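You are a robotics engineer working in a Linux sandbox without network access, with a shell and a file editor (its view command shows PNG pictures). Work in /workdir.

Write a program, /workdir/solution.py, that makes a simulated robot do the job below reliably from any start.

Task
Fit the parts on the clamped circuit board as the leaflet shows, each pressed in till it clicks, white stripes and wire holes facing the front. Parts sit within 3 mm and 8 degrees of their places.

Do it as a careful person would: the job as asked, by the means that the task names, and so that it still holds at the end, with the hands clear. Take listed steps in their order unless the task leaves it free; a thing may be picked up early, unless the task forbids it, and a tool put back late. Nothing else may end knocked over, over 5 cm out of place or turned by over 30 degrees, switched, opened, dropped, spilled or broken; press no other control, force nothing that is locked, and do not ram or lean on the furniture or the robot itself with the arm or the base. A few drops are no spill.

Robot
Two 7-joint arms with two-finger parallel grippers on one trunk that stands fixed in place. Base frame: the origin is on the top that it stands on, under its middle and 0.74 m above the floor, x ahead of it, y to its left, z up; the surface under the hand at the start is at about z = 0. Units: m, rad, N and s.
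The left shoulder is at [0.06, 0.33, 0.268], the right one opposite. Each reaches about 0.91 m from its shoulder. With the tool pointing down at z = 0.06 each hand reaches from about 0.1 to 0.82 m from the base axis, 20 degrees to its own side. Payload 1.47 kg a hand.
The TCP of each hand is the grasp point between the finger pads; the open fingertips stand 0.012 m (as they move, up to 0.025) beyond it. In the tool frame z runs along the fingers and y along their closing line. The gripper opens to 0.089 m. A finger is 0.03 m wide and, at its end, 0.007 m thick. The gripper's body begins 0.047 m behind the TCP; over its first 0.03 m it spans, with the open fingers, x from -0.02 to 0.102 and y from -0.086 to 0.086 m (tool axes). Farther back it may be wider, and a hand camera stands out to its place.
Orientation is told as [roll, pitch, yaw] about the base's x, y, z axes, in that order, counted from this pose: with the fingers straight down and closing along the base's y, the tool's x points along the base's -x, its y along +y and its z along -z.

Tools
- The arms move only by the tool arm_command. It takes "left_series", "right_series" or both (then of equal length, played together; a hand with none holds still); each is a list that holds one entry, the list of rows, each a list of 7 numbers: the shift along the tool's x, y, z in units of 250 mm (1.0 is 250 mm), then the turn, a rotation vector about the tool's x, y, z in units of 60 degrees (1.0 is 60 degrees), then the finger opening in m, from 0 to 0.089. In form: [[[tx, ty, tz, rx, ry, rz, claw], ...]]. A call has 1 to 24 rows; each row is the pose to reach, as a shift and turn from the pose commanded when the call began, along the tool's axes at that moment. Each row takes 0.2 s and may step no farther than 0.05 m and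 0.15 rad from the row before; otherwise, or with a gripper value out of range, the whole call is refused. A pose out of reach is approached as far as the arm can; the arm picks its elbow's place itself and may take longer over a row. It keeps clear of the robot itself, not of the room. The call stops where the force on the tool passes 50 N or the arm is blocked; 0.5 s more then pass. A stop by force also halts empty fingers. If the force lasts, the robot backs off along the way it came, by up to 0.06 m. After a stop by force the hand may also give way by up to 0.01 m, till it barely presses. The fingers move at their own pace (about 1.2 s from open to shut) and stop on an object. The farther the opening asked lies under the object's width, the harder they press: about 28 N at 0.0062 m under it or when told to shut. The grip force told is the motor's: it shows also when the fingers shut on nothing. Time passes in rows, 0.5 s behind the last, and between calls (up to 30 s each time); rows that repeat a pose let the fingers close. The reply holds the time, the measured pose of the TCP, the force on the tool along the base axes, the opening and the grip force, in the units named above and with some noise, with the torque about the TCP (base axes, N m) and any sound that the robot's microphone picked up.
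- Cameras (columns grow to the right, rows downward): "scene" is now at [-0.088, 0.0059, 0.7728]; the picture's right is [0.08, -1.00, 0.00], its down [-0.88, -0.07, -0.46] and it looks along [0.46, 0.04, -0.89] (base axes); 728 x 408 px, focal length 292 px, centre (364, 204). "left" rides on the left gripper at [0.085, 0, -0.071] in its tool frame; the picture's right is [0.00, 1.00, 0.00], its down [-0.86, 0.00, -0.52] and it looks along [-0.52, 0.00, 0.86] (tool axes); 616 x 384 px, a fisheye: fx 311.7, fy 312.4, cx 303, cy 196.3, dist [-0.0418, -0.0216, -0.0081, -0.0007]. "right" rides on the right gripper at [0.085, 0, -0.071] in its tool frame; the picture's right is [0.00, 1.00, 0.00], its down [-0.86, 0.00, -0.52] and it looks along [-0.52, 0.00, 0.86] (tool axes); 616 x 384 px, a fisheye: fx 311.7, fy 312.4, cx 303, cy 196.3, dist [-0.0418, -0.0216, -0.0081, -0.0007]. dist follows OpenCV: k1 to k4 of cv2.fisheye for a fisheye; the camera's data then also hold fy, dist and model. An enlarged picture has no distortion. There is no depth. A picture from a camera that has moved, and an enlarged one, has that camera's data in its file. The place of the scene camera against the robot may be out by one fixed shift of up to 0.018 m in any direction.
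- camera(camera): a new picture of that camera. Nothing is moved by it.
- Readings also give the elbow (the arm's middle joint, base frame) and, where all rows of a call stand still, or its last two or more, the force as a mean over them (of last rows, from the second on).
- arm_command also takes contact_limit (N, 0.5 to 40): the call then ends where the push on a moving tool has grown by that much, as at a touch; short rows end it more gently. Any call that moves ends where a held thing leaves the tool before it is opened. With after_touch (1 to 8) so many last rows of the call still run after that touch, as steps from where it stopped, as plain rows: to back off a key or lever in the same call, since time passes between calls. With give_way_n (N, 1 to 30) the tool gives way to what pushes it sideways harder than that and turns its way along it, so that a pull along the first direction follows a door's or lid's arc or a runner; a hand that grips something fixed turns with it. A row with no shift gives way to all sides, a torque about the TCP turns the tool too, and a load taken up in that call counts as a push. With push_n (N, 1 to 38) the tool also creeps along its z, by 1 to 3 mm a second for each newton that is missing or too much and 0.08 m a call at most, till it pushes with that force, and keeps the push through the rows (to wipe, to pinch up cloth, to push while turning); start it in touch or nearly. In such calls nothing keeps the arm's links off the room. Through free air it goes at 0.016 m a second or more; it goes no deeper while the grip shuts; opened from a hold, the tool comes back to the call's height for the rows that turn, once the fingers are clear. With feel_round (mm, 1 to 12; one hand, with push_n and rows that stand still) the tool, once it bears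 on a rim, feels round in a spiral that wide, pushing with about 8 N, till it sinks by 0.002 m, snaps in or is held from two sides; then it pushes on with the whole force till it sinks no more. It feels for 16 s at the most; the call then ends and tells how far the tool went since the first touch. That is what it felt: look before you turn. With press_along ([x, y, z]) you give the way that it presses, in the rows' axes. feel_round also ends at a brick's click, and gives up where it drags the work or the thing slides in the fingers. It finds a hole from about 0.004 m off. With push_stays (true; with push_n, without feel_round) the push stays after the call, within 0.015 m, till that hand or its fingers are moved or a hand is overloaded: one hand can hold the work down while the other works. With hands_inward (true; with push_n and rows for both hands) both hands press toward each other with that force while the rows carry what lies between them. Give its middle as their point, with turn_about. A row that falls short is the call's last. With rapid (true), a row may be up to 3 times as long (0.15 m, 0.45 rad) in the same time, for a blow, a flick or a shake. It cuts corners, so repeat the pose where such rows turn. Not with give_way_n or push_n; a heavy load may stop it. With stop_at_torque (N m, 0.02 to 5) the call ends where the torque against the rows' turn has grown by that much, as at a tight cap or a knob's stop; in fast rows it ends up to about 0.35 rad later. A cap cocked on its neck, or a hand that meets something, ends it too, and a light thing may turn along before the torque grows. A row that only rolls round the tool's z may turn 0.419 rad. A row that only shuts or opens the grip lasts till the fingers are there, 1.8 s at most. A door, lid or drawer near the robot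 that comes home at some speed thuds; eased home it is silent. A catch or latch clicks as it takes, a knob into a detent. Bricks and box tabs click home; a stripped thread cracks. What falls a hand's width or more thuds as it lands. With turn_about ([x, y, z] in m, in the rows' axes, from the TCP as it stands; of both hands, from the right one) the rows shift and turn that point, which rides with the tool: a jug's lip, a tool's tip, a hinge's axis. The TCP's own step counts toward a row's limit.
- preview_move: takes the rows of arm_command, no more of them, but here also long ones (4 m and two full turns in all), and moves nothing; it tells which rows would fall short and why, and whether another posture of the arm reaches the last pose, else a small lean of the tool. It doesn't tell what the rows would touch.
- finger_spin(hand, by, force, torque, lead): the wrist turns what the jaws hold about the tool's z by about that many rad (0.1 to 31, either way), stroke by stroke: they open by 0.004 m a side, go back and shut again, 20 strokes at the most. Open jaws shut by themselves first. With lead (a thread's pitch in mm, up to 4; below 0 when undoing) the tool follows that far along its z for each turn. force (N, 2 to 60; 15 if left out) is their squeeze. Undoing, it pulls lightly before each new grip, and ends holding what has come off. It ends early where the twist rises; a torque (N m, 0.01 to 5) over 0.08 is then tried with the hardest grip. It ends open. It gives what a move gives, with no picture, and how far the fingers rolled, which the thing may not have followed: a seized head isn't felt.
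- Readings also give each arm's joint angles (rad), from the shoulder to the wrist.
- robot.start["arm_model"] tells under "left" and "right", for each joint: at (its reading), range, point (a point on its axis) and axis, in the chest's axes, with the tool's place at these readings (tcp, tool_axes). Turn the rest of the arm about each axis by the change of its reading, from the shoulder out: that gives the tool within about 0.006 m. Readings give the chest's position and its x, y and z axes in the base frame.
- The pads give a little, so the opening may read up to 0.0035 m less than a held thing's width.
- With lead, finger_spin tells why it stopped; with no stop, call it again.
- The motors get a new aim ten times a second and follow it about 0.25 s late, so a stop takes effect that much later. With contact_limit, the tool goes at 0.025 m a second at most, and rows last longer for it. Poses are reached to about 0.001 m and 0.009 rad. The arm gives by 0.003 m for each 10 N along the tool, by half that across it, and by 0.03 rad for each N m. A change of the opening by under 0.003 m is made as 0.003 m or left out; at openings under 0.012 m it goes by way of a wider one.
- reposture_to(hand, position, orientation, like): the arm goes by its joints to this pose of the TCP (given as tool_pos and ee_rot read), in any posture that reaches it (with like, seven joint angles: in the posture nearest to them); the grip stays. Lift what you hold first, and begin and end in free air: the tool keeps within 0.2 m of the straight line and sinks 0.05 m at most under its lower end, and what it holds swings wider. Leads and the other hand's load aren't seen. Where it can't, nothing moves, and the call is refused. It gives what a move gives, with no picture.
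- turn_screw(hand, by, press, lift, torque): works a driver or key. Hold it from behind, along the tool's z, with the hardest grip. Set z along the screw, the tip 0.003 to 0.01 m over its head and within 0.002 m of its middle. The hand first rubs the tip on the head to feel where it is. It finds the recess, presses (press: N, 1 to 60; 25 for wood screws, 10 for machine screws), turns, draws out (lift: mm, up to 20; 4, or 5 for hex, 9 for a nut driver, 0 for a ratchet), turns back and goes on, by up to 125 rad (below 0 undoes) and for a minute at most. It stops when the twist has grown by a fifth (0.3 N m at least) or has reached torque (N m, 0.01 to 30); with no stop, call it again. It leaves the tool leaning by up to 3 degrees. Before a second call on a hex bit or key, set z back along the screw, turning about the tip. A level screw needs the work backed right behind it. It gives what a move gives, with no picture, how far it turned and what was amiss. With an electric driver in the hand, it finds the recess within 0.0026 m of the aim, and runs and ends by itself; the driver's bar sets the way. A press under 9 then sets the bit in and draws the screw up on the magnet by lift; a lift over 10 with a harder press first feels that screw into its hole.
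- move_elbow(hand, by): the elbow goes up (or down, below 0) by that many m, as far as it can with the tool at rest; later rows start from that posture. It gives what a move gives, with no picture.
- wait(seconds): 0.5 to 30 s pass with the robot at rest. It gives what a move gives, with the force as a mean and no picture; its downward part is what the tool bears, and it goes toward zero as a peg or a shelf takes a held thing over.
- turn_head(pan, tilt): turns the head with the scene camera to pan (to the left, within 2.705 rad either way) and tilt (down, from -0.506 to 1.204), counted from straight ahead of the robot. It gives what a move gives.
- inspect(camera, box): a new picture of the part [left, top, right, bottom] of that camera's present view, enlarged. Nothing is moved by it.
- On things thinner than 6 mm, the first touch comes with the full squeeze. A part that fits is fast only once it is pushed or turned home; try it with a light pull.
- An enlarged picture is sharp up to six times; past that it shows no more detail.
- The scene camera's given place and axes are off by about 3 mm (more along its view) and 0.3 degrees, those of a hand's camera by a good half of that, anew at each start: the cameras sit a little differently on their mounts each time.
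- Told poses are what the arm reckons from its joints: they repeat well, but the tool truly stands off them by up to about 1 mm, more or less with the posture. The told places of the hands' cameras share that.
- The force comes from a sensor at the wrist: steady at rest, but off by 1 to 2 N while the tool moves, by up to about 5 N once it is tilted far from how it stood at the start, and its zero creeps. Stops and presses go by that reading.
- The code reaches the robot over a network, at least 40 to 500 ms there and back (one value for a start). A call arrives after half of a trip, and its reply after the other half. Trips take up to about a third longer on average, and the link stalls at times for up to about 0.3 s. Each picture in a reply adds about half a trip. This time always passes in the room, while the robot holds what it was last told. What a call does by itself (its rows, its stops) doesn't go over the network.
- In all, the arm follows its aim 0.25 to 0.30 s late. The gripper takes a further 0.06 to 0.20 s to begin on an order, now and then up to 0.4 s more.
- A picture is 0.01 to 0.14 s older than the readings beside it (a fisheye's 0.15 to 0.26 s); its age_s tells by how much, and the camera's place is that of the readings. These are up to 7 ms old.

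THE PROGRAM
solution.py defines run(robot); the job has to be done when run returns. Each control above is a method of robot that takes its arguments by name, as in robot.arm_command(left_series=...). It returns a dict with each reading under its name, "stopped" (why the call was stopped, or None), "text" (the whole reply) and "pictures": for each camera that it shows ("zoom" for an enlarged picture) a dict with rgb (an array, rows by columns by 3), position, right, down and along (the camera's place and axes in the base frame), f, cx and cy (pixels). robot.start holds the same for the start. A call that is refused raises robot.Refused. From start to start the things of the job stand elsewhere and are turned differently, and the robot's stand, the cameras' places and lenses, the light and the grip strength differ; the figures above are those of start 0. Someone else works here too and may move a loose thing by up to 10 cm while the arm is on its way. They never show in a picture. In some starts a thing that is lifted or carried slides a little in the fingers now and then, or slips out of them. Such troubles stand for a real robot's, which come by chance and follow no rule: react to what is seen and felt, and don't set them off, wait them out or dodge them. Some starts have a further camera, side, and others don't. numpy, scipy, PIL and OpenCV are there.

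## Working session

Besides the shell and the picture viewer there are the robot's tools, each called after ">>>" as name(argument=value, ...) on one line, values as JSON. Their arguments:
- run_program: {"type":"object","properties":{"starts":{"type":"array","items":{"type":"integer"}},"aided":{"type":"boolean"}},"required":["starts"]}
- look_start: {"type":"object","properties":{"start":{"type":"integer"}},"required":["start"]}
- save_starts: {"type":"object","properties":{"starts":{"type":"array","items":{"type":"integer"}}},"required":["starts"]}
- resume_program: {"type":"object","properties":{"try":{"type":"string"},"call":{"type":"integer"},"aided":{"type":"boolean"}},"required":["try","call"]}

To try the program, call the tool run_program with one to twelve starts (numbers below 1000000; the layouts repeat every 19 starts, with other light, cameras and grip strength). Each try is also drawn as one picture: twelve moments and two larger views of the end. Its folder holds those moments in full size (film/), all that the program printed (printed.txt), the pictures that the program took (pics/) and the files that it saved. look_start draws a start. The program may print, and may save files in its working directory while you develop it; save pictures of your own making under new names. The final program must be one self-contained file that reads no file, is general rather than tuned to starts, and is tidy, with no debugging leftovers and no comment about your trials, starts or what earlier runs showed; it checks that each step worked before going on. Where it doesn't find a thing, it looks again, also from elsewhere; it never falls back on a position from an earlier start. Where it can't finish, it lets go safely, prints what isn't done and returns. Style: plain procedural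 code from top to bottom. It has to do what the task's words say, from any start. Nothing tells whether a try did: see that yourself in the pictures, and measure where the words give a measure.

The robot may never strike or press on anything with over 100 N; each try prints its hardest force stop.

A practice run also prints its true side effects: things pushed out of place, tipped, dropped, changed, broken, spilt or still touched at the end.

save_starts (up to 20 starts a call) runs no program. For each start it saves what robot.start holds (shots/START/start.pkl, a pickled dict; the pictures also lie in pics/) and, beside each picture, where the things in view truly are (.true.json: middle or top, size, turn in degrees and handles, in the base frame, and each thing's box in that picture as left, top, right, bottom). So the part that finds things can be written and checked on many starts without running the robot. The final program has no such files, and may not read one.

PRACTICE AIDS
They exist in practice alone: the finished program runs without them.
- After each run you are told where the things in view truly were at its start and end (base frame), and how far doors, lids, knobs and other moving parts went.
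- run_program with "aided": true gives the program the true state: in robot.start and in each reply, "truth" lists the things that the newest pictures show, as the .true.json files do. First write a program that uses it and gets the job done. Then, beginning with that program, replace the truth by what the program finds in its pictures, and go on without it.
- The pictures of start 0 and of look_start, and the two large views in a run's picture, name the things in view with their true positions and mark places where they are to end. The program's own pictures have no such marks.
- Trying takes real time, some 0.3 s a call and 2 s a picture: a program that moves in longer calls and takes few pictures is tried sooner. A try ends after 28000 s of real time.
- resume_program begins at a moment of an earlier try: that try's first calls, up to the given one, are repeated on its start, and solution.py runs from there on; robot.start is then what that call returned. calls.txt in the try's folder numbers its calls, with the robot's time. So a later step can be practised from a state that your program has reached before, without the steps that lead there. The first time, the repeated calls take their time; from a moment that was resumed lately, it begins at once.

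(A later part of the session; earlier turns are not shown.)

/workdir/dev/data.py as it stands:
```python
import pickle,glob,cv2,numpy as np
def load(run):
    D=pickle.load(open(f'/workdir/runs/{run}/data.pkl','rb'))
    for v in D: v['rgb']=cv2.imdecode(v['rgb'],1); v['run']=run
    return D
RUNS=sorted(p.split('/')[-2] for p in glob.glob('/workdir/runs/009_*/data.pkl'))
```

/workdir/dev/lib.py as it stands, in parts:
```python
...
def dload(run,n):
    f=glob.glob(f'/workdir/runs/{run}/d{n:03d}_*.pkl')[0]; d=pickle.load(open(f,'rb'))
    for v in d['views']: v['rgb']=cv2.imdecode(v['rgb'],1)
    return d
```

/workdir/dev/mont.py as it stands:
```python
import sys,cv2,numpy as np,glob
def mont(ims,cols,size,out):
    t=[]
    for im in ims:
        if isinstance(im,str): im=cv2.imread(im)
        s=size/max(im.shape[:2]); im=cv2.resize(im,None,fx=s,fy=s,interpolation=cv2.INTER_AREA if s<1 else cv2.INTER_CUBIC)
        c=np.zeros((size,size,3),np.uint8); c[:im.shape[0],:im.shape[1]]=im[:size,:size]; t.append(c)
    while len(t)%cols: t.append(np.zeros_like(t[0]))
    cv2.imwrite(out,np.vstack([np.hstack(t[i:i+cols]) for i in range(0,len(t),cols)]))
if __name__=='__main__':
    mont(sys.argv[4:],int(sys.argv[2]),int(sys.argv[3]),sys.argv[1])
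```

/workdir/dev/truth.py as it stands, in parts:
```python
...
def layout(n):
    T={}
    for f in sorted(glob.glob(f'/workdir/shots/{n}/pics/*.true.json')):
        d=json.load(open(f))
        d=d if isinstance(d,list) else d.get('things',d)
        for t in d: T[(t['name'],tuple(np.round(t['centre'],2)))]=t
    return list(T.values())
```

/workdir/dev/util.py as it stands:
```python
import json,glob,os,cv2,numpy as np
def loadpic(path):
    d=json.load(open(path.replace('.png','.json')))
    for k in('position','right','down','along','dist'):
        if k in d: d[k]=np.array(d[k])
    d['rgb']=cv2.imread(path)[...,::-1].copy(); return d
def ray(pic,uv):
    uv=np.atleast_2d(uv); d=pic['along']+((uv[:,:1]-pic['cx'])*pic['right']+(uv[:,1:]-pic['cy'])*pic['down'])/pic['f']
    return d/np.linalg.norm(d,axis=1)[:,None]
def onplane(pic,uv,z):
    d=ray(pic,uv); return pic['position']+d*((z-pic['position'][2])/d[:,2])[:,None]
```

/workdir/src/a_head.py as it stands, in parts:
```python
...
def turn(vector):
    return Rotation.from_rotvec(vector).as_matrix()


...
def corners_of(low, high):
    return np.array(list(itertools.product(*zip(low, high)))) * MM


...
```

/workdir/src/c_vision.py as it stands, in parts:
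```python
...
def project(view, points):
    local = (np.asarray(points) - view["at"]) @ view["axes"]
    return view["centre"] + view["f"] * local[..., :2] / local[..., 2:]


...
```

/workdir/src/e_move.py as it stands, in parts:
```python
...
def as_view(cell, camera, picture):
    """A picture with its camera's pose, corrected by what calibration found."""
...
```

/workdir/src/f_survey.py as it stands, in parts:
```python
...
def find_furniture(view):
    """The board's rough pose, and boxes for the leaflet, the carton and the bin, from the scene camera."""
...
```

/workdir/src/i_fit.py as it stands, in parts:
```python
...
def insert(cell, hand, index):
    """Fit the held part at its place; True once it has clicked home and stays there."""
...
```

```bash
cd /workdir; ls runs/010_start0/pics | grep -E '^(19|20|21|22)[0-9]_.*png' | tr '\n' ' '; python dev/mont.py pics/m.png 3 420 runs/010_start0/pics/201_zoom.png runs/010_start0/pics/214_zoom.png runs/013_start0/pics/*zoom.png; sed -n 330,345p keep/log.txt | cut -c1-200;  sed -n 366,375p keep/log.txt | cut -c1-200
```

```text
195_zoom.png 198_zoom.png 202_zoom.png 205_zoom.png 208_zoom.png 216_zoom.png 376 ===== 2 dimming module 1155.8
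379 fits {'dimming module': 87, 'transistor cooler': -25, 'bulk capacitor': -33}
379 examine d060 dimming module [ 0.147 -0.119  0.012] -> dimming module 87 [ 0.146 -0.121  0.007] tilt 90
379 plan dimming module {'merit': np.float64(2.3968470278070786), 'tips': array([ 0.143, -0.135,  0.002]), 'width': np.float64(0.022000000000000002), 'opening': np.float64(0.036000000000000004), 'role
379 last look d061 left 95.0 [ 1.5 -2.4 -0. ] [-0.  -0.   0.1]
379 settle [ 0.209  0.186 -0.031] [ 0.    -0.007  0.001]
379 settle [ 0.209  0.086 -0.031] [0.    0.002 0.001]
379 grip left dimming module 0.022000000000000002 0.022 27.4
379 LOST left dimming module 0.0117
381 map d062 
    [ 0.499 -0.075] 0.99 [39.5   0.02  0.52  0.   -0.37] 
    [0.291 0.42 ] 0.91 [30.79  0.    0.    0.   -0.43] 
    [ 0.534 -0.357] 0.90 [27.28  0.    0.8   0.    0.11] 
    [0.664 0.174] 0.88 [32.8   0.    0.    0.    0.39] 
    [0.435 0.165] 0.87 [31.3   0.    0.    0.   -0.01] 
    [0.061 0.438] 0.86 [32.56  0.    0.    0.    0.  ] 
385 in hand d065 left [42. 45. 13.] [-0.3 -0.6  0.2] [-0.   0.6 -0. ]
385 taking [-42.962   0.     17.994] 0.022067428673556714 112.0
385 settle [-0.084 -0.241 -0.232] [-0.006  0.     0.004]
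385 settle [-0.084 -0.141 -0.232] [ 0.003  0.001 -0.004]
385 settle [-0.184  0.859 -0.232] [-0.006  0.     0.004]
385 settle [-0.184 -0.241  0.168] [0.003 0.001 0.005]
385 grip right dimming module 0.022067428673556714 0.022 27.2
385 LOST right dimming module 0.0141
387 map d066 
    [ 0.502 -0.074] 0.98 [38.    0.    0.51  0.   -0.25] [ WARN:0@0.007] global loadsave.cpp:275 findDecoder imread_('runs/010_start0/pics/201_zoom.png'): can't open/read file: check file path/integrity
Traceback (most recent call last):
  File "/workdir/dev/mont.py", line 11, in <module>
    mont(sys.argv[4:],int(sys.argv[2]),int(sys.argv[3]),sys.argv[1])
    ~~~~^^^^^^^^^^^^^^^^^^^^^^^^^^^^^^^^^^^^^^^^^^^^^^^^^^^^^^^^^^^^
  File "/workdir/dev/mont.py", line 6, in mont
    s=size/max(im.shape[:2]); im=cv2.resize(im,None,fx=s,fy=s,interpolation=cv2.INTER_AREA if s<1 else cv2.INTER_CUBIC)
               ^^^^^^^^
AttributeError: 'NoneType' object has no attribute 'shape'
```

View /workdir/pics/m.png

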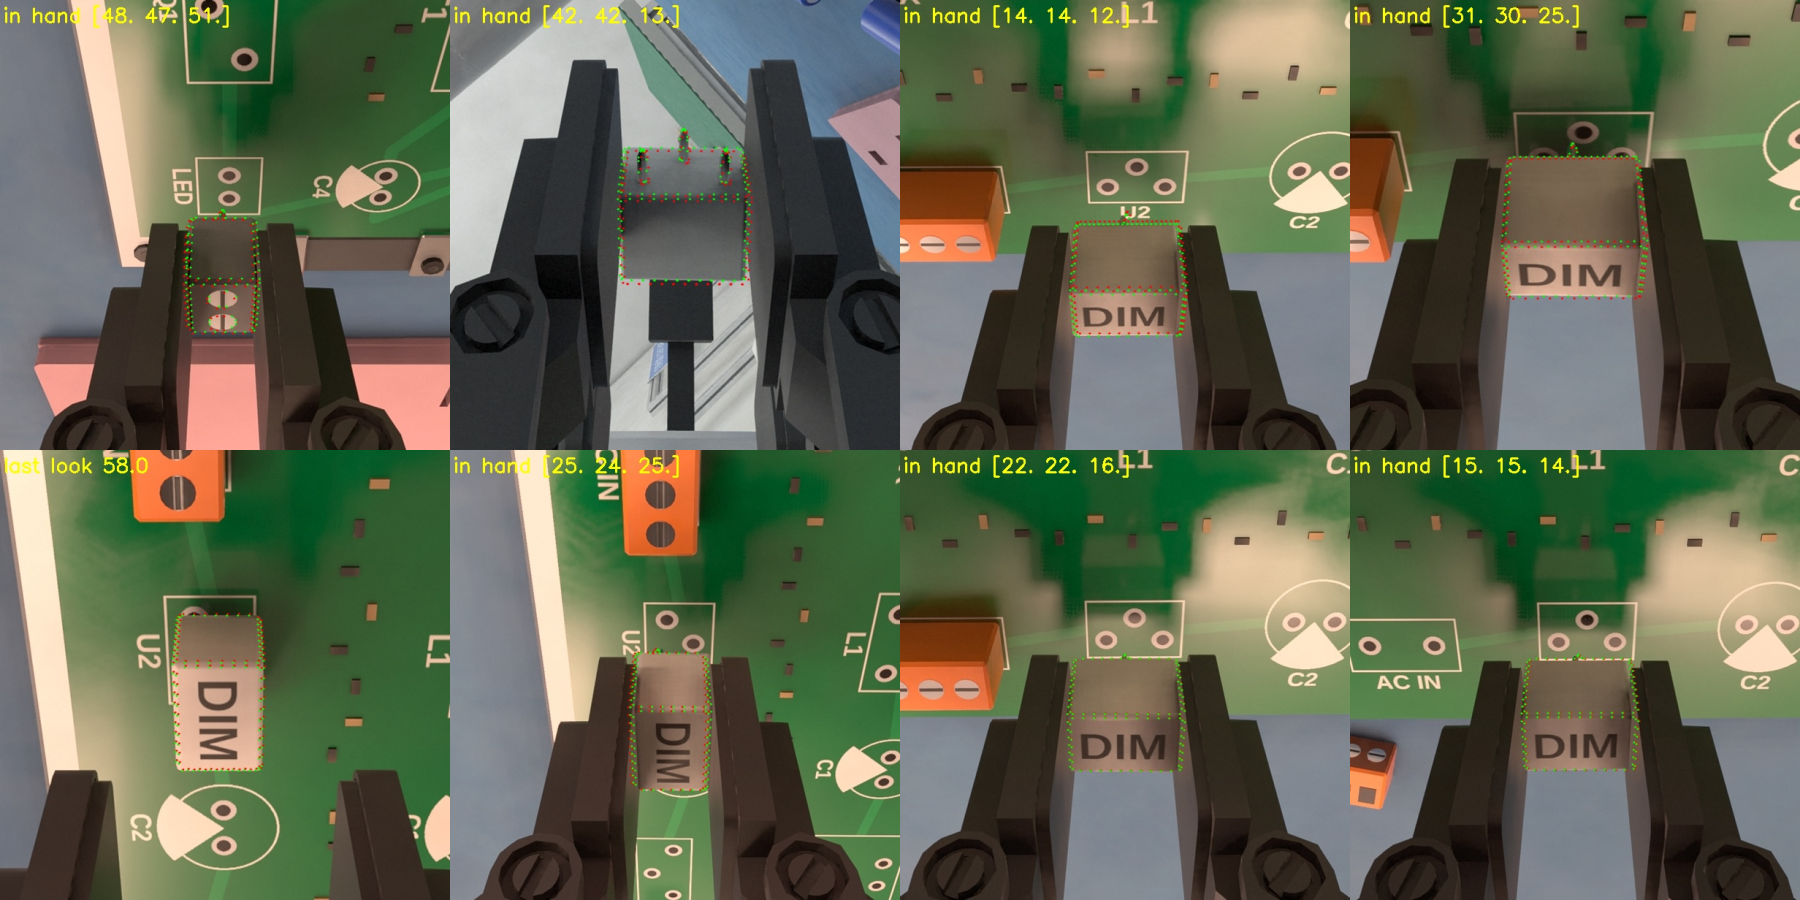

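```bash
cd /workdir; grep -n inspect runs/010_start0/calls.txt | sed -n 18,28p; ls runs/010_start0/pics | grep zoom.png | sort -n | sed -n 18,28p | tr '\n' ' '; python dev/mont.py pics/m.png 4 400 runs/010_start0/pics/{202,205,208,216}_zoom.png
```

```text
124:124 173.6 s inspect
128:128 182.4 s inspect
143:143 203.1 s inspect
152:152 227.1 s inspect
155:155 230.9 s inspect
158:158 236.0 s inspect
164:164 245.2 s inspect
167:167 248.4 s inspect
170:170 252.8 s inspect
173:173 257.4 s inspect
176:176 260.1 s inspect
149_zoom.png 154_zoom.png 171_zoom.png 182_zoom.png 185_zoom.png 188_zoom.png 195_zoom.png 198_zoom.png 202_zoom.png 205_zoom.png 208_zoom.png 
```

View /workdir/pics/m.png

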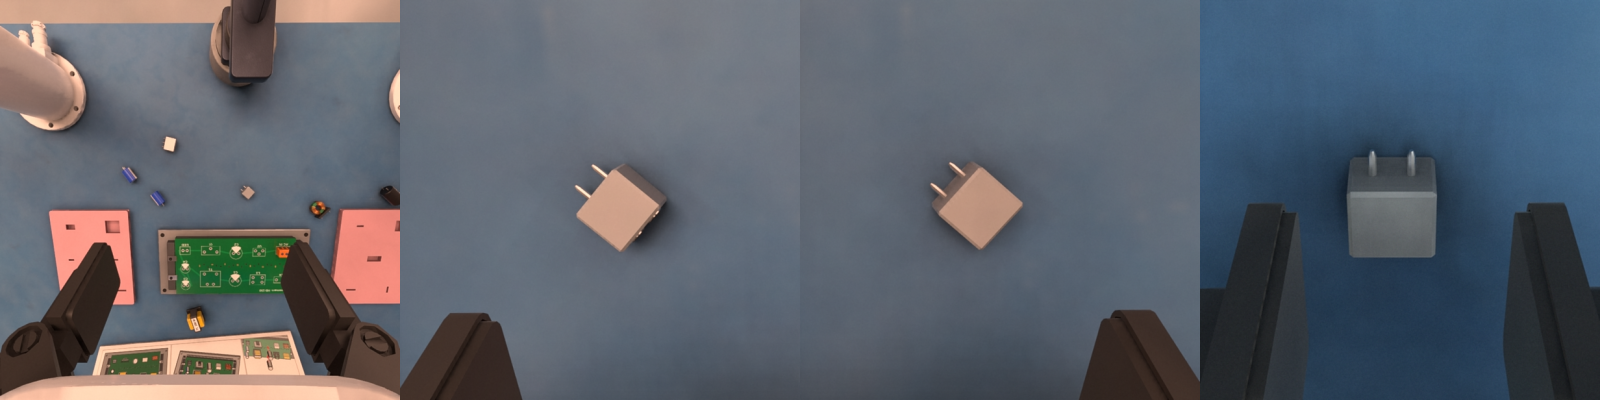

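```bash
cd /workdir; n=$(grep inspect runs/010_start0/calls.txt | grep -n '^214 ' | cut -d: -f1); f=$(ls runs/010_start0/pics | grep zoom.png | sort -n | sed -n "$((n-1)),$((n))p"); echo $n $f; python dev/mont.py pics/m.png 3 450 $(for a in $f; do echo runs/010_start0/pics/$a; done) runs/013_start0/pics/*zoom.png; head -c 600 runs/010_start0/calls.txt
```

```text
31 236_zoom.png 250_zoom.png
1 3.6 s reposture_to
2 6.3 s reposture_to
3 9.0 s reposture_to
4 10.1 s turn_head
5 11.2 s wait
6 11.5 s camera
7 13.1 s reposture_to
8 14.1 s wait
9 14.2 s inspect
10 16.1 s reposture_to
11 17.2 s wait
12 17.3 s inspect
13 20.6 s reposture_to
14 21.7 s wait
15 21.7 s inspect
16 24.6 s reposture_to
17 26.5 s reposture_to
18 27.8 s reposture_to
19 28.9 s wait
20 28.9 s inspect
21 30.9 s reposture_to
22 31.9 s wait
23 32.0 s inspect
24 35.3 s reposture_to
25 36.4 s wait
26 36.5 s inspect
27 40.3 s reposture_to
28 41.4 s wait
29 41.4 s inspect
30 46.1 s reposture_to
31 48.8 s reposture_to
32 52.0
```

View /workdir/pics/m.png

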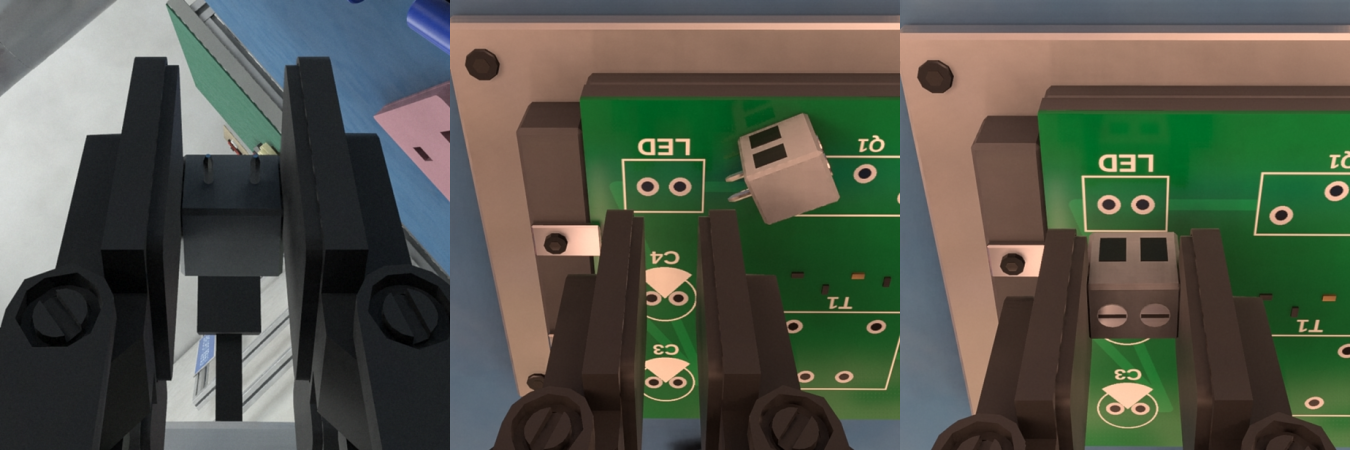

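```bash
cd /workdir; cat > solution.py <<'EOF'
import numpy as np, time
def show(tag, r, h='right'):
    print(tag, r['time_s'], f"p{r[h+'_tool_pos']} r{r[h+'_ee_rot']} F{r[h+'_contact_force']} w{r[h+'_width']} g{r[h+'_grasp_force']}", r.get('heard'), r.get('stopped'), {k:v for k,v in r.items() if not k.startswith(('left','right','chest','head','time','text','pictures','stopped','heard'))})
def mv(robot, x, y, z, n=1, g=0.0, **k):
    return robot.arm_command(right_series=[[[x/250*i/n, y/250*i/n, z/250*i/n, 0,0,0,g] for i in range(1,n+1)]], **k)
def run(robot):
    show('start', robot.start)
    show('shut', mv(robot,0,0,0))
    show('w', robot.wait(seconds=0.5))
    show('down', mv(robot,2,1,10,2))
    t=time.time(); r=mv(robot,0,0,0,3,push_n=18,feel_round=4); show('feel', r); print(time.time()-t, r['text'][:400], r['text'][-500:])
    show('w', robot.wait(seconds=0.5))
    robot.inspect(camera='right', box=[200,120,400,320])
EOF
```

```text
(no output)
```

>>> resume_program(try="010_start0", call=212)

```text
start 0: the program ran to its end; ended at 334 s after 6 calls; force stops 0; side effects: db led is still touched; picture: runs/014_start0/film.png
truly, at the start (base frame, m): mains terminal middle [0.511, 0.345, 0.007], turned -59.0 degrees; film capacitor middle [0.534, -0.359, 0.006], turned -132.0 degrees; ring choke middle [0.269, 0.161, 0.009], turned -43.0 degrees; dimming module middle [0.147, -0.123, 0.008], turned 166.0 degrees; bulk capacitor middle [0.241, 0.293, 0.011], turned -129.0 degrees; bulk capacitor middle [0.29, 0.419, 0.011], turned 179.0 degrees; power transformer middle [0.5, -0.077, 0.017], turned -163.0 degrees; transistor cooler middle [0.433, 0.161, 0.012], turned 123.0 degrees; output capacitor middle [0.201, -0.2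, 0.008], turned -145.0 degrees; output capacitor middle [0.25, -0.146, 0.008], turned 36.0 degrees; output terminal middle [0.498, -0.132, 0.007], turned -88.0 degrees; leaflet middle [0.656, -0.072, 0.133], turned -85.0 degrees; left kitting block middle [0.37, 0.28, 0.006], turned -90.0 degrees; right kitting block middle [0.37, -0.28, 0.006], turned -90.0 degrees
truly, at the end (base frame, m): mains terminal middle [0.346, 0.092, 0.03], turned -90.0 degrees; film capacitor middle [0.534, -0.359, 0.006], turned -132.0 degrees; ring choke middle [0.269, 0.161, 0.009], turned -43.0 degrees; dimming module middle [0.147, -0.123, 0.008], turned 166.0 degrees; bulk capacitor middle [0.241, 0.293, 0.011], turned -129.0 degrees; power transformer middle [0.5, -0.077, 0.017], turned -163.0 degrees; transistor cooler middle [0.433, 0.161, 0.012], turned 123.0 degrees; output capacitor middle [0.201, -0.2, 0.008], turned -145.0 degrees; output capacitor middle [0.249, -0.145, 0.008], turned 126.0 degrees; output terminal middle [0.346, -0.096, 0.03], turned -90.0 degrees; right kitting block middle [0.37, -0.28, 0.006], turned -90.0 degrees; leaflet middle [0.656, -0.072, 0.133], turned -85.0 degrees; left kitting block middle [0.37, 0.28, 0.006], turned -90.0 degrees
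[-1.0, -0.0007, -0.001], [-0.0007, 1.0, -0.001], [0.001, -0.001, -1.0]]}, 'right': {'at': [0.62692, -0.18658, 0.05829, 1.98444, 0.01152, 1.34338, -2.45987], 'range': [[-3.05433, 3.05433], [-2.02458, 2.05949], [-3.05433, 3.05433], [-0.05236, 3.15905], [-3.05433, 3.05433], [-1.65806, 3.10669], [-3.05433, 3.05433]], 'point': [[0.06, -0.33, 0.0], [0.06, -0.33, 0.0], [0.016, -0.3619, 0.288], [0.0559, -0.3292, 0.2977], [0.328, -0.1072, 0.296], [0.328, -0.1072, 0.296], [0.387, -0.0593, 0.199]], 'axis': [[0.0, 0.0, 1.0], [-0.5867, 0.8098, 0.0], [-0.1502, -0.1088, 0.9827], [-0.6321, 0.7748, -0.0108], [0.7565, 0.6139, -0.2254], [-0.6301, 0.7765, 0.0005], [-0.0002, 0.0004, -1.0]], 'slides': [False, False, False, False, False, False, False], 'tcp': [0.387, -0.0592, 0.0492], 'tool_axes': [[-1.0, 0.0001, 0.0002], [0.0001, 1.0, 0.0004], [-0.0002, 0.0004, -1.0]]}}}
shut 324.5 p[0.3455, -0.0939, 0.0775] r[-0.006, -0.005, 0.0] F[-0.3, -0.4, 0.3] w0.018 g19.8 None None {}
w 325.7 p[0.3455, -0.0939, 0.0775] r[-0.006, -0.005, 0.0] F[-0.3, -0.4, 0.3] w0.018 g19.6 None None {}
down 326.8 p[0.3432, -0.093, 0.0676] r[-0.007, -0.005, 0.0] F[-0.5, -0.3, 0.5] w0.018 g20.8 None None {}
feel 332.4 p[0.3457, -0.0958, 0.0574] r[-0.007, -0.005, -0.002] F[0.1, 0.1, 1.6] w0.018 g20.2 snap stopped in row 3 (right hand): it sank and bears again, or is held from two sides; the commanded pose is now the measured one {'the right tool went since the first touch': [0.0016, -0.0034, -0.0065]}
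7.662231922149658 time_s: 332.4
left_tool_pos: [0.1004, 0.6614, 0.2182]
left_ee_rot: [0.009, -0.009, -2.691]
left_contact_force: [-0.5, 0.0, 0.4]
left_mean force: [-0.46, -0.05, 0.36]
left_moment: [0.0, -0.07, -0.01]
left_width: 0.0319
left_grasp_force: 0.0
left_joint angles: [-1.398, -0.445, -0.045, 2.496, -0.024, 1.105, -0.977]
left_elbow: [0.044, 0.2528, 0.5549]
right_tool_pos: [0.3457, -0.0958, 0.0574]
right_ee  angles: [0.735, 0.003, -0.045, 2.609, -0.017, 0.529, -2.435]
right_elbow: [0.101, -0.296, 0.5609]
right joints allow a turn about the tool's z of: [5.411, -0.524]
the right tool went since the first touch: [0.0016, -0.0034, -0.0065]
chest position: [0.0001, -0.0, 0.268]
chest axes: [[1.0, 0.0, 0.0], [0.0, 1.0, 0.0], [0.0, 0.0, 1.0]]
head pan, tilt: [0.0, 1.1]
heard: snap
stopped in row 3 (right hand): it sank and bears again, or is held from two sides; the commanded pose is now the measured one
w 333.5 p[0.3457, -0.0958, 0.0574] r[-0.007, -0.007, -0.002] F[0.3, -0.1, 0.8] w0.018 g19.6 None None {}
```

```bash
cd /workdir; n=$(grep -n "^[0-9]* swing" keep/log.txt | head -1 | cut -d: -f1); grep -v "^    \[" <(sed -n "$((n-40)),$((n+4))p" keep/log.txt) | grep -v "settle\|fits" | cut -c1-260 | tail -12; python - <<'EOF'
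import sys; sys.path.insert(0,'dev')
from truth import layout
import numpy as np
print(open('dev/truth.py').read())
for n in range(19):
    L=layout(n)
    if n==0: print(L if not isinstance(L,list) else L[0], [t['name'] for t in L])
EOF
```

```text
1103 examine d181 dimming module [0.379 0.14  0.017] -> transistor cooler 17 [0.351 0.138 0.028] tilt 71
1116 examine d182 dimming module [ 0.379 -0.134  0.017] -> transistor cooler 28 [ 0.398 -0.135  0.016] tilt 91
1117 map d183 
1117 examine NOVIEW dimming module [0.63  0.171 0.012] -> None -99
1118 examine NOVIEW dimming module [0.666 0.177 0.012] -> None -99
1121 examine d184 dimming module [0.435 0.166 0.012] -> transistor cooler 116 [0.434 0.161 0.012] tilt 102
1133 examine d185 dimming module [0.714 0.161 0.012] -> bulk capacitor -2 [0.705 0.132 0.025] tilt 70
1146 examine d186 dimming module [0.739 0.149 0.012] -> dimming module -5 [0.719 0.161 0.008] tilt 23
1146 swing left [ 0.539 -0.167  0.203] [ 0.843  0.625  0.051  1.323 -0.357  0.995  1.047] 5022.9 stopped (left hand): the force on the tool passed its limit at 53 N (the readings are from after the stop); the commanded pose is now the measured one
import json,glob,numpy as np
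def layout(n):
    T={}
    for f in sorted(glob.glob(f'/workdir/shots/{n}/pics/*.true.json')):
        d=json.load(open(f))
        d=d if isinstance(d,list) else d.get('things',d)
        for t in d: T[(t['name'],tuple(np.round(t['centre'],2)))]=t
    return list(T.values())

{'name': 'mains terminal', 'centre': [0.511, 0.345, 0.007], 'size': [0.026, 0.014, 0.023], 'yaw': -59.0, 'tilt': 90, 'foot_top_z': [0.0, 0.014], 'box': [277, 140, 286, 148]} ['mains terminal', 'film capacitor', 'ring choke', 'dimming module', 'bulk capacitor', 'bulk capacitor', 'power transformer', 'transistor cooler', 'output capacitor', 'output capacitor', 'output terminal', 'leaflet', 'left kitting block', 'right kitting block']
```

```bash
cd /workdir; n=$(grep -n "^[0-9]* swing" keep/log.txt | head -1 | cut -d: -f1); grep -v "^    \[" <(sed -n "$((n)),$((n+30))p" keep/log.txt) | grep -v "settle\|fits" | cut -c1-160 | head -4; awk '$2>5010 && $2<5030' keep/calls.txt; cat > dev/t1.py <<'EOF'
from lib import *
from truth import layout
d=dload('010_start0',186)
for v in d['views']: print(v['camera'], v['tool'][0], Rotation.from_matrix(v['tool'][1]@TOOL_DOWN).as_euler('xyz'))
for n in range(19):
    L=layout(n); parts=[t for t in L if 'block' not in t['name'] and t['name']!='leaflet' and 'board' not in t['name']]
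    lf=[t for t in L if t['name']=='leaflet'][0]; bl=[t for t in L if 'left kit' in t['name']][0]
    bx,by=bl['centre'][0]+.01,bl['centre'][1]-.28
    P=np.array([t['centre'] for t in parts])
    db=np.minimum(np.hypot(P[:,0]-.06,P[:,1]-.33),np.hypot(P[:,0]-.06,P[:,1]+.33)); dm=np.hypot(P[:,0]+.02,P[:,1])
    R=turn(UP*np.radians(lf['yaw']+90)); Q=(P-lf['centre'])@R
    near=[(t['name'][:9],q[:2].round(2).tolist()) for t,q in zip(parts,Q) if q[0]>-.16 and abs(q[1])<.3]
    onf=[(t['name'][:9],round((t['centre'][0]-bx)*1e3),round((t['centre'][1]-by)*1e3),round(t['centre'][2]*1e3)) for t in parts if abs(t['centre'][0]-bx)<.085 and abs(t['centre'][1]-by)<.165]
    print(n,len(parts),'base %.3f mast %.3f'%(db.min(),dm.min()),'leaf',lf['centre'][:2],lf['yaw'],near,'FIX',onf)
EOF
cd dev; python t1.py
```

```text
1146 swing left [ 0.539 -0.167  0.203] [ 0.843  0.625  0.051  1.323 -0.357  0.995  1.047] 5022.9 stopped (left hand): the force on the tool passed its limit at 
1162 examine d187 dimming module [ 0.526 -0.071  0.012] -> film capacitor 3 [ 0.498 -0.086  0.014] tilt 68
1166 examine d188 dimming module [ 0.201 -0.196  0.012] -> output capacitor 80 [ 0.199 -0.198  0.008] tilt 90
1171 examine d189 dimming module [0.269 0.16  0.012] -> ring choke 71 [0.269 0.161 0.009] tilt 98
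3292 5019.7 s reposture_to
3293 5021.2 s reposture_to
3294 5022.9 s reposture_to
3295 5025.7 s reposture_to
3296 5028.5 s reposture_to
left [0.742 0.234 0.143] [-0.002 -0.201 -1.047]
left [0.664 0.189 0.143] [-0.002 -0.201 -1.047]
0 11 base 0.185 mast 0.207 leaf [0.656, -0.072] -85.0 [('film capa', [-0.15, -0.28]), ('power tra', [-0.16, 0.01])] FIX [('transisto', 53, 161, 12)]
1 11 base 0.124 mast 0.175 leaf [0.613, 0.046] -88.0 [] FIX [('film capa', -41, -146, 14)]
2 11 base 0.157 mast 0.169 leaf [0.674, -0.112] -100.0 [('film capa', [-0.13, -0.25]), ('bulk capa', [-0.16, -0.05])] FIX []
3 11 base 0.244 mast 0.156 leaf [0.548, 0.0] -86.0 [('ring chok', [-0.11, 0.29]), ('bulk capa', [-0.15, 0.1]), ('transisto', [-0.16, -0.06])] FIX [('output ca', 84, -103, 8)]
4 11 base 0.151 mast 0.165 leaf [0.675, 0.153] -95.0 [] FIX []
5 12 base 0.110 mast 0.186 leaf [0.556, 0.166] -92.0 [('bulk capa', [-0.15, 0.14]), ('transisto', [-0.15, 0.27]), ('output ca', [-0.14, -0.08])] FIX [('ring chok', 81, 131, 13), ('power tra', 37, -161, 19)]
6 11 base 0.163 mast 0.212 leaf [0.613, -0.095] -91.0 [('mains ter', [-0.16, 0.12]), ('bulk capa', [-0.06, 0.25]), ('power tra', [-0.14, -0.2])] FIX []
7 11 base 0.120 mast 0.277 leaf [0.656, -0.018] -87.0 [('mains ter', [-0.14, 0.08]), ('power tra', [-0.04, -0.28]), ('transisto', [-0.11, 0.28])] FIX []
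8 12 base 0.142 mast 0.270 leaf [0.62, -0.074] -89.0 [('mains ter', [-0.16, 0.04]), ('film capa', [-0.14, -0.13]), ('transisto', [-0.06, 0.26]), ('output te', [-0.15, 0.08])] FIX [('ring chok', -84, 121, 9), ('power tra', -77, -162, 17), ('output ca', -56, -11, 8)]
9 11 base 0.105 mast 0.248 leaf [0.638, 0.005] -91.0 [('dimming m', [-0.15, -0.16]), ('transisto', [-0.07, 0.26]), ('output ca', [-0.14, -0.12]), ('output te', [-0.11, -0.27])] FIX [('ring chok', 73, 157, 13), ('bulk capa', 84, 35, 16)]
10 11 base 0.097 mast 0.219 leaf [0.613, 0.04] -103.0 [('film capa', [-0.09, -0.29]), ('output ca', [-0.11, -0.16])] FIX []
11 11 base 0.167 mast 0.214 leaf [0.627, -0.091] -87.0 [('bulk capa', [-0.16, 0.13])] FIX [('ring chok', 10, 150, 15), ('transisto', -34, 163, 11), ('output ca', 19, -141, 16)]
12 11 base 0.136 mast 0.214 leaf [0.665, 0.154] -89.0 [('bulk capa', [-0.16, 0.01]), ('bulk capa', [-0.15, 0.14]), ('output ca', [-0.14, -0.23])] FIX [('dimming m', -49, -144, 16)]
13 11 base 0.102 mast 0.213 leaf [0.609, 0.114] -91.0 [('mains ter', [-0.16, -0.1]), ('bulk capa', [-0.14, 0.05]), ('output te', [-0.11, -0.27])] FIX []
14 11 base 0.171 mast 0.199 leaf [0.617, -0.144] -93.0 [('film capa', [-0.14, -0.19])] FIX []
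15 11 base 0.220 mast 0.230 leaf [0.639, -0.014] -89.0 [('film capa', [-0.14, 0.03]), ('power tra', [-0.14, -0.04]), ('output ca', [-0.16, -0.16]), ('output te', [-0.1, -0.26])] FIX [('mains ter', -44, 72, 7)]
16 11 base 0.122 mast 0.187 leaf [0.606, -0.021] -82.0 [('mains ter', [-0.06, 0.3])] FIX []
17 11 base 0.180 mast 0.261 leaf [0.628, 0.096] -91.0 [('bulk capa', [-0.14, 0.28]), ('output ca', [-0.14, -0.15])] FIX []
18 11 base 0.146 mast 0.228 leaf [0.649, -0.008] -88.0 [('output ca', [-0.15, -0.28]), ('output te', [-0.16, -0.15])] FIX []
```

```bash
cd /workdir/dev; cat util.py; cat > t1.py <<'EOF'
from lib import *
p=loadpic('/workdir/runs/010_start0/pics/007_scene.png')
v=as_view({'mount':{'x':np.zeros(3)},'mat':{'x':None}},'x',p)
board,boxes=find_furniture(v)
print(board[0]); 
im=cv2.resize(v['rgb'][...,::-1],None,fx=2,fy=2,interpolation=cv2.INTER_CUBIC)
for m,a,h in boxes:
    print(m,np.degrees(np.arctan2(a[1,1],a[0,1])),h, m-a[:,0]*(h[0]-.012))
    C=m+corners_of(-h/MM,h/MM)@a.T; q=(project(v,C)*2).astype(int)
    for i in range(8):
        for j in (1,2,4):
            if i&j==0: cv2.line(im,tuple(q[i].tolist()),tuple(q[i|j].tolist()),(0,255,0),1)
cv2.imwrite('/workdir/pics/m.png',im)
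EOF
python t1.py
```

```text
import json,glob,os,cv2,numpy as np
def loadpic(path):
    d=json.load(open(path.replace('.png','.json')))
    for k in('position','right','down','along','dist'):
        if k in d: d[k]=np.array(d[k])
    d['rgb']=cv2.imread(path)[...,::-1].copy(); return d
def ray(pic,uv):
    uv=np.atleast_2d(uv); d=pic['along']+((uv[:,:1]-pic['cx'])*pic['right']+(uv[:,1:]-pic['cy'])*pic['down'])/pic['f']
    return d/np.linalg.norm(d,axis=1)[:,None]
def onplane(pic,uv,z):
    d=ray(pic,uv); return pic['position']+d*((z-pic['position'][2])/d[:,2])[:,None]
[ 0.387 -0.01   0.024]
[ 0.691 -0.079  0.101] 95.50039483325591 [0.071 0.216 0.159] [ 0.639 -0.084  0.128]
[ 0.727 -0.512  0.06 ] 93.78152144786344 [0.081 0.116 0.066] [ 0.658 -0.517  0.06 ]
[0.731 0.509 0.037] 88.28112661460753 [0.091 0.066 0.044] [0.652 0.511 0.037]
```

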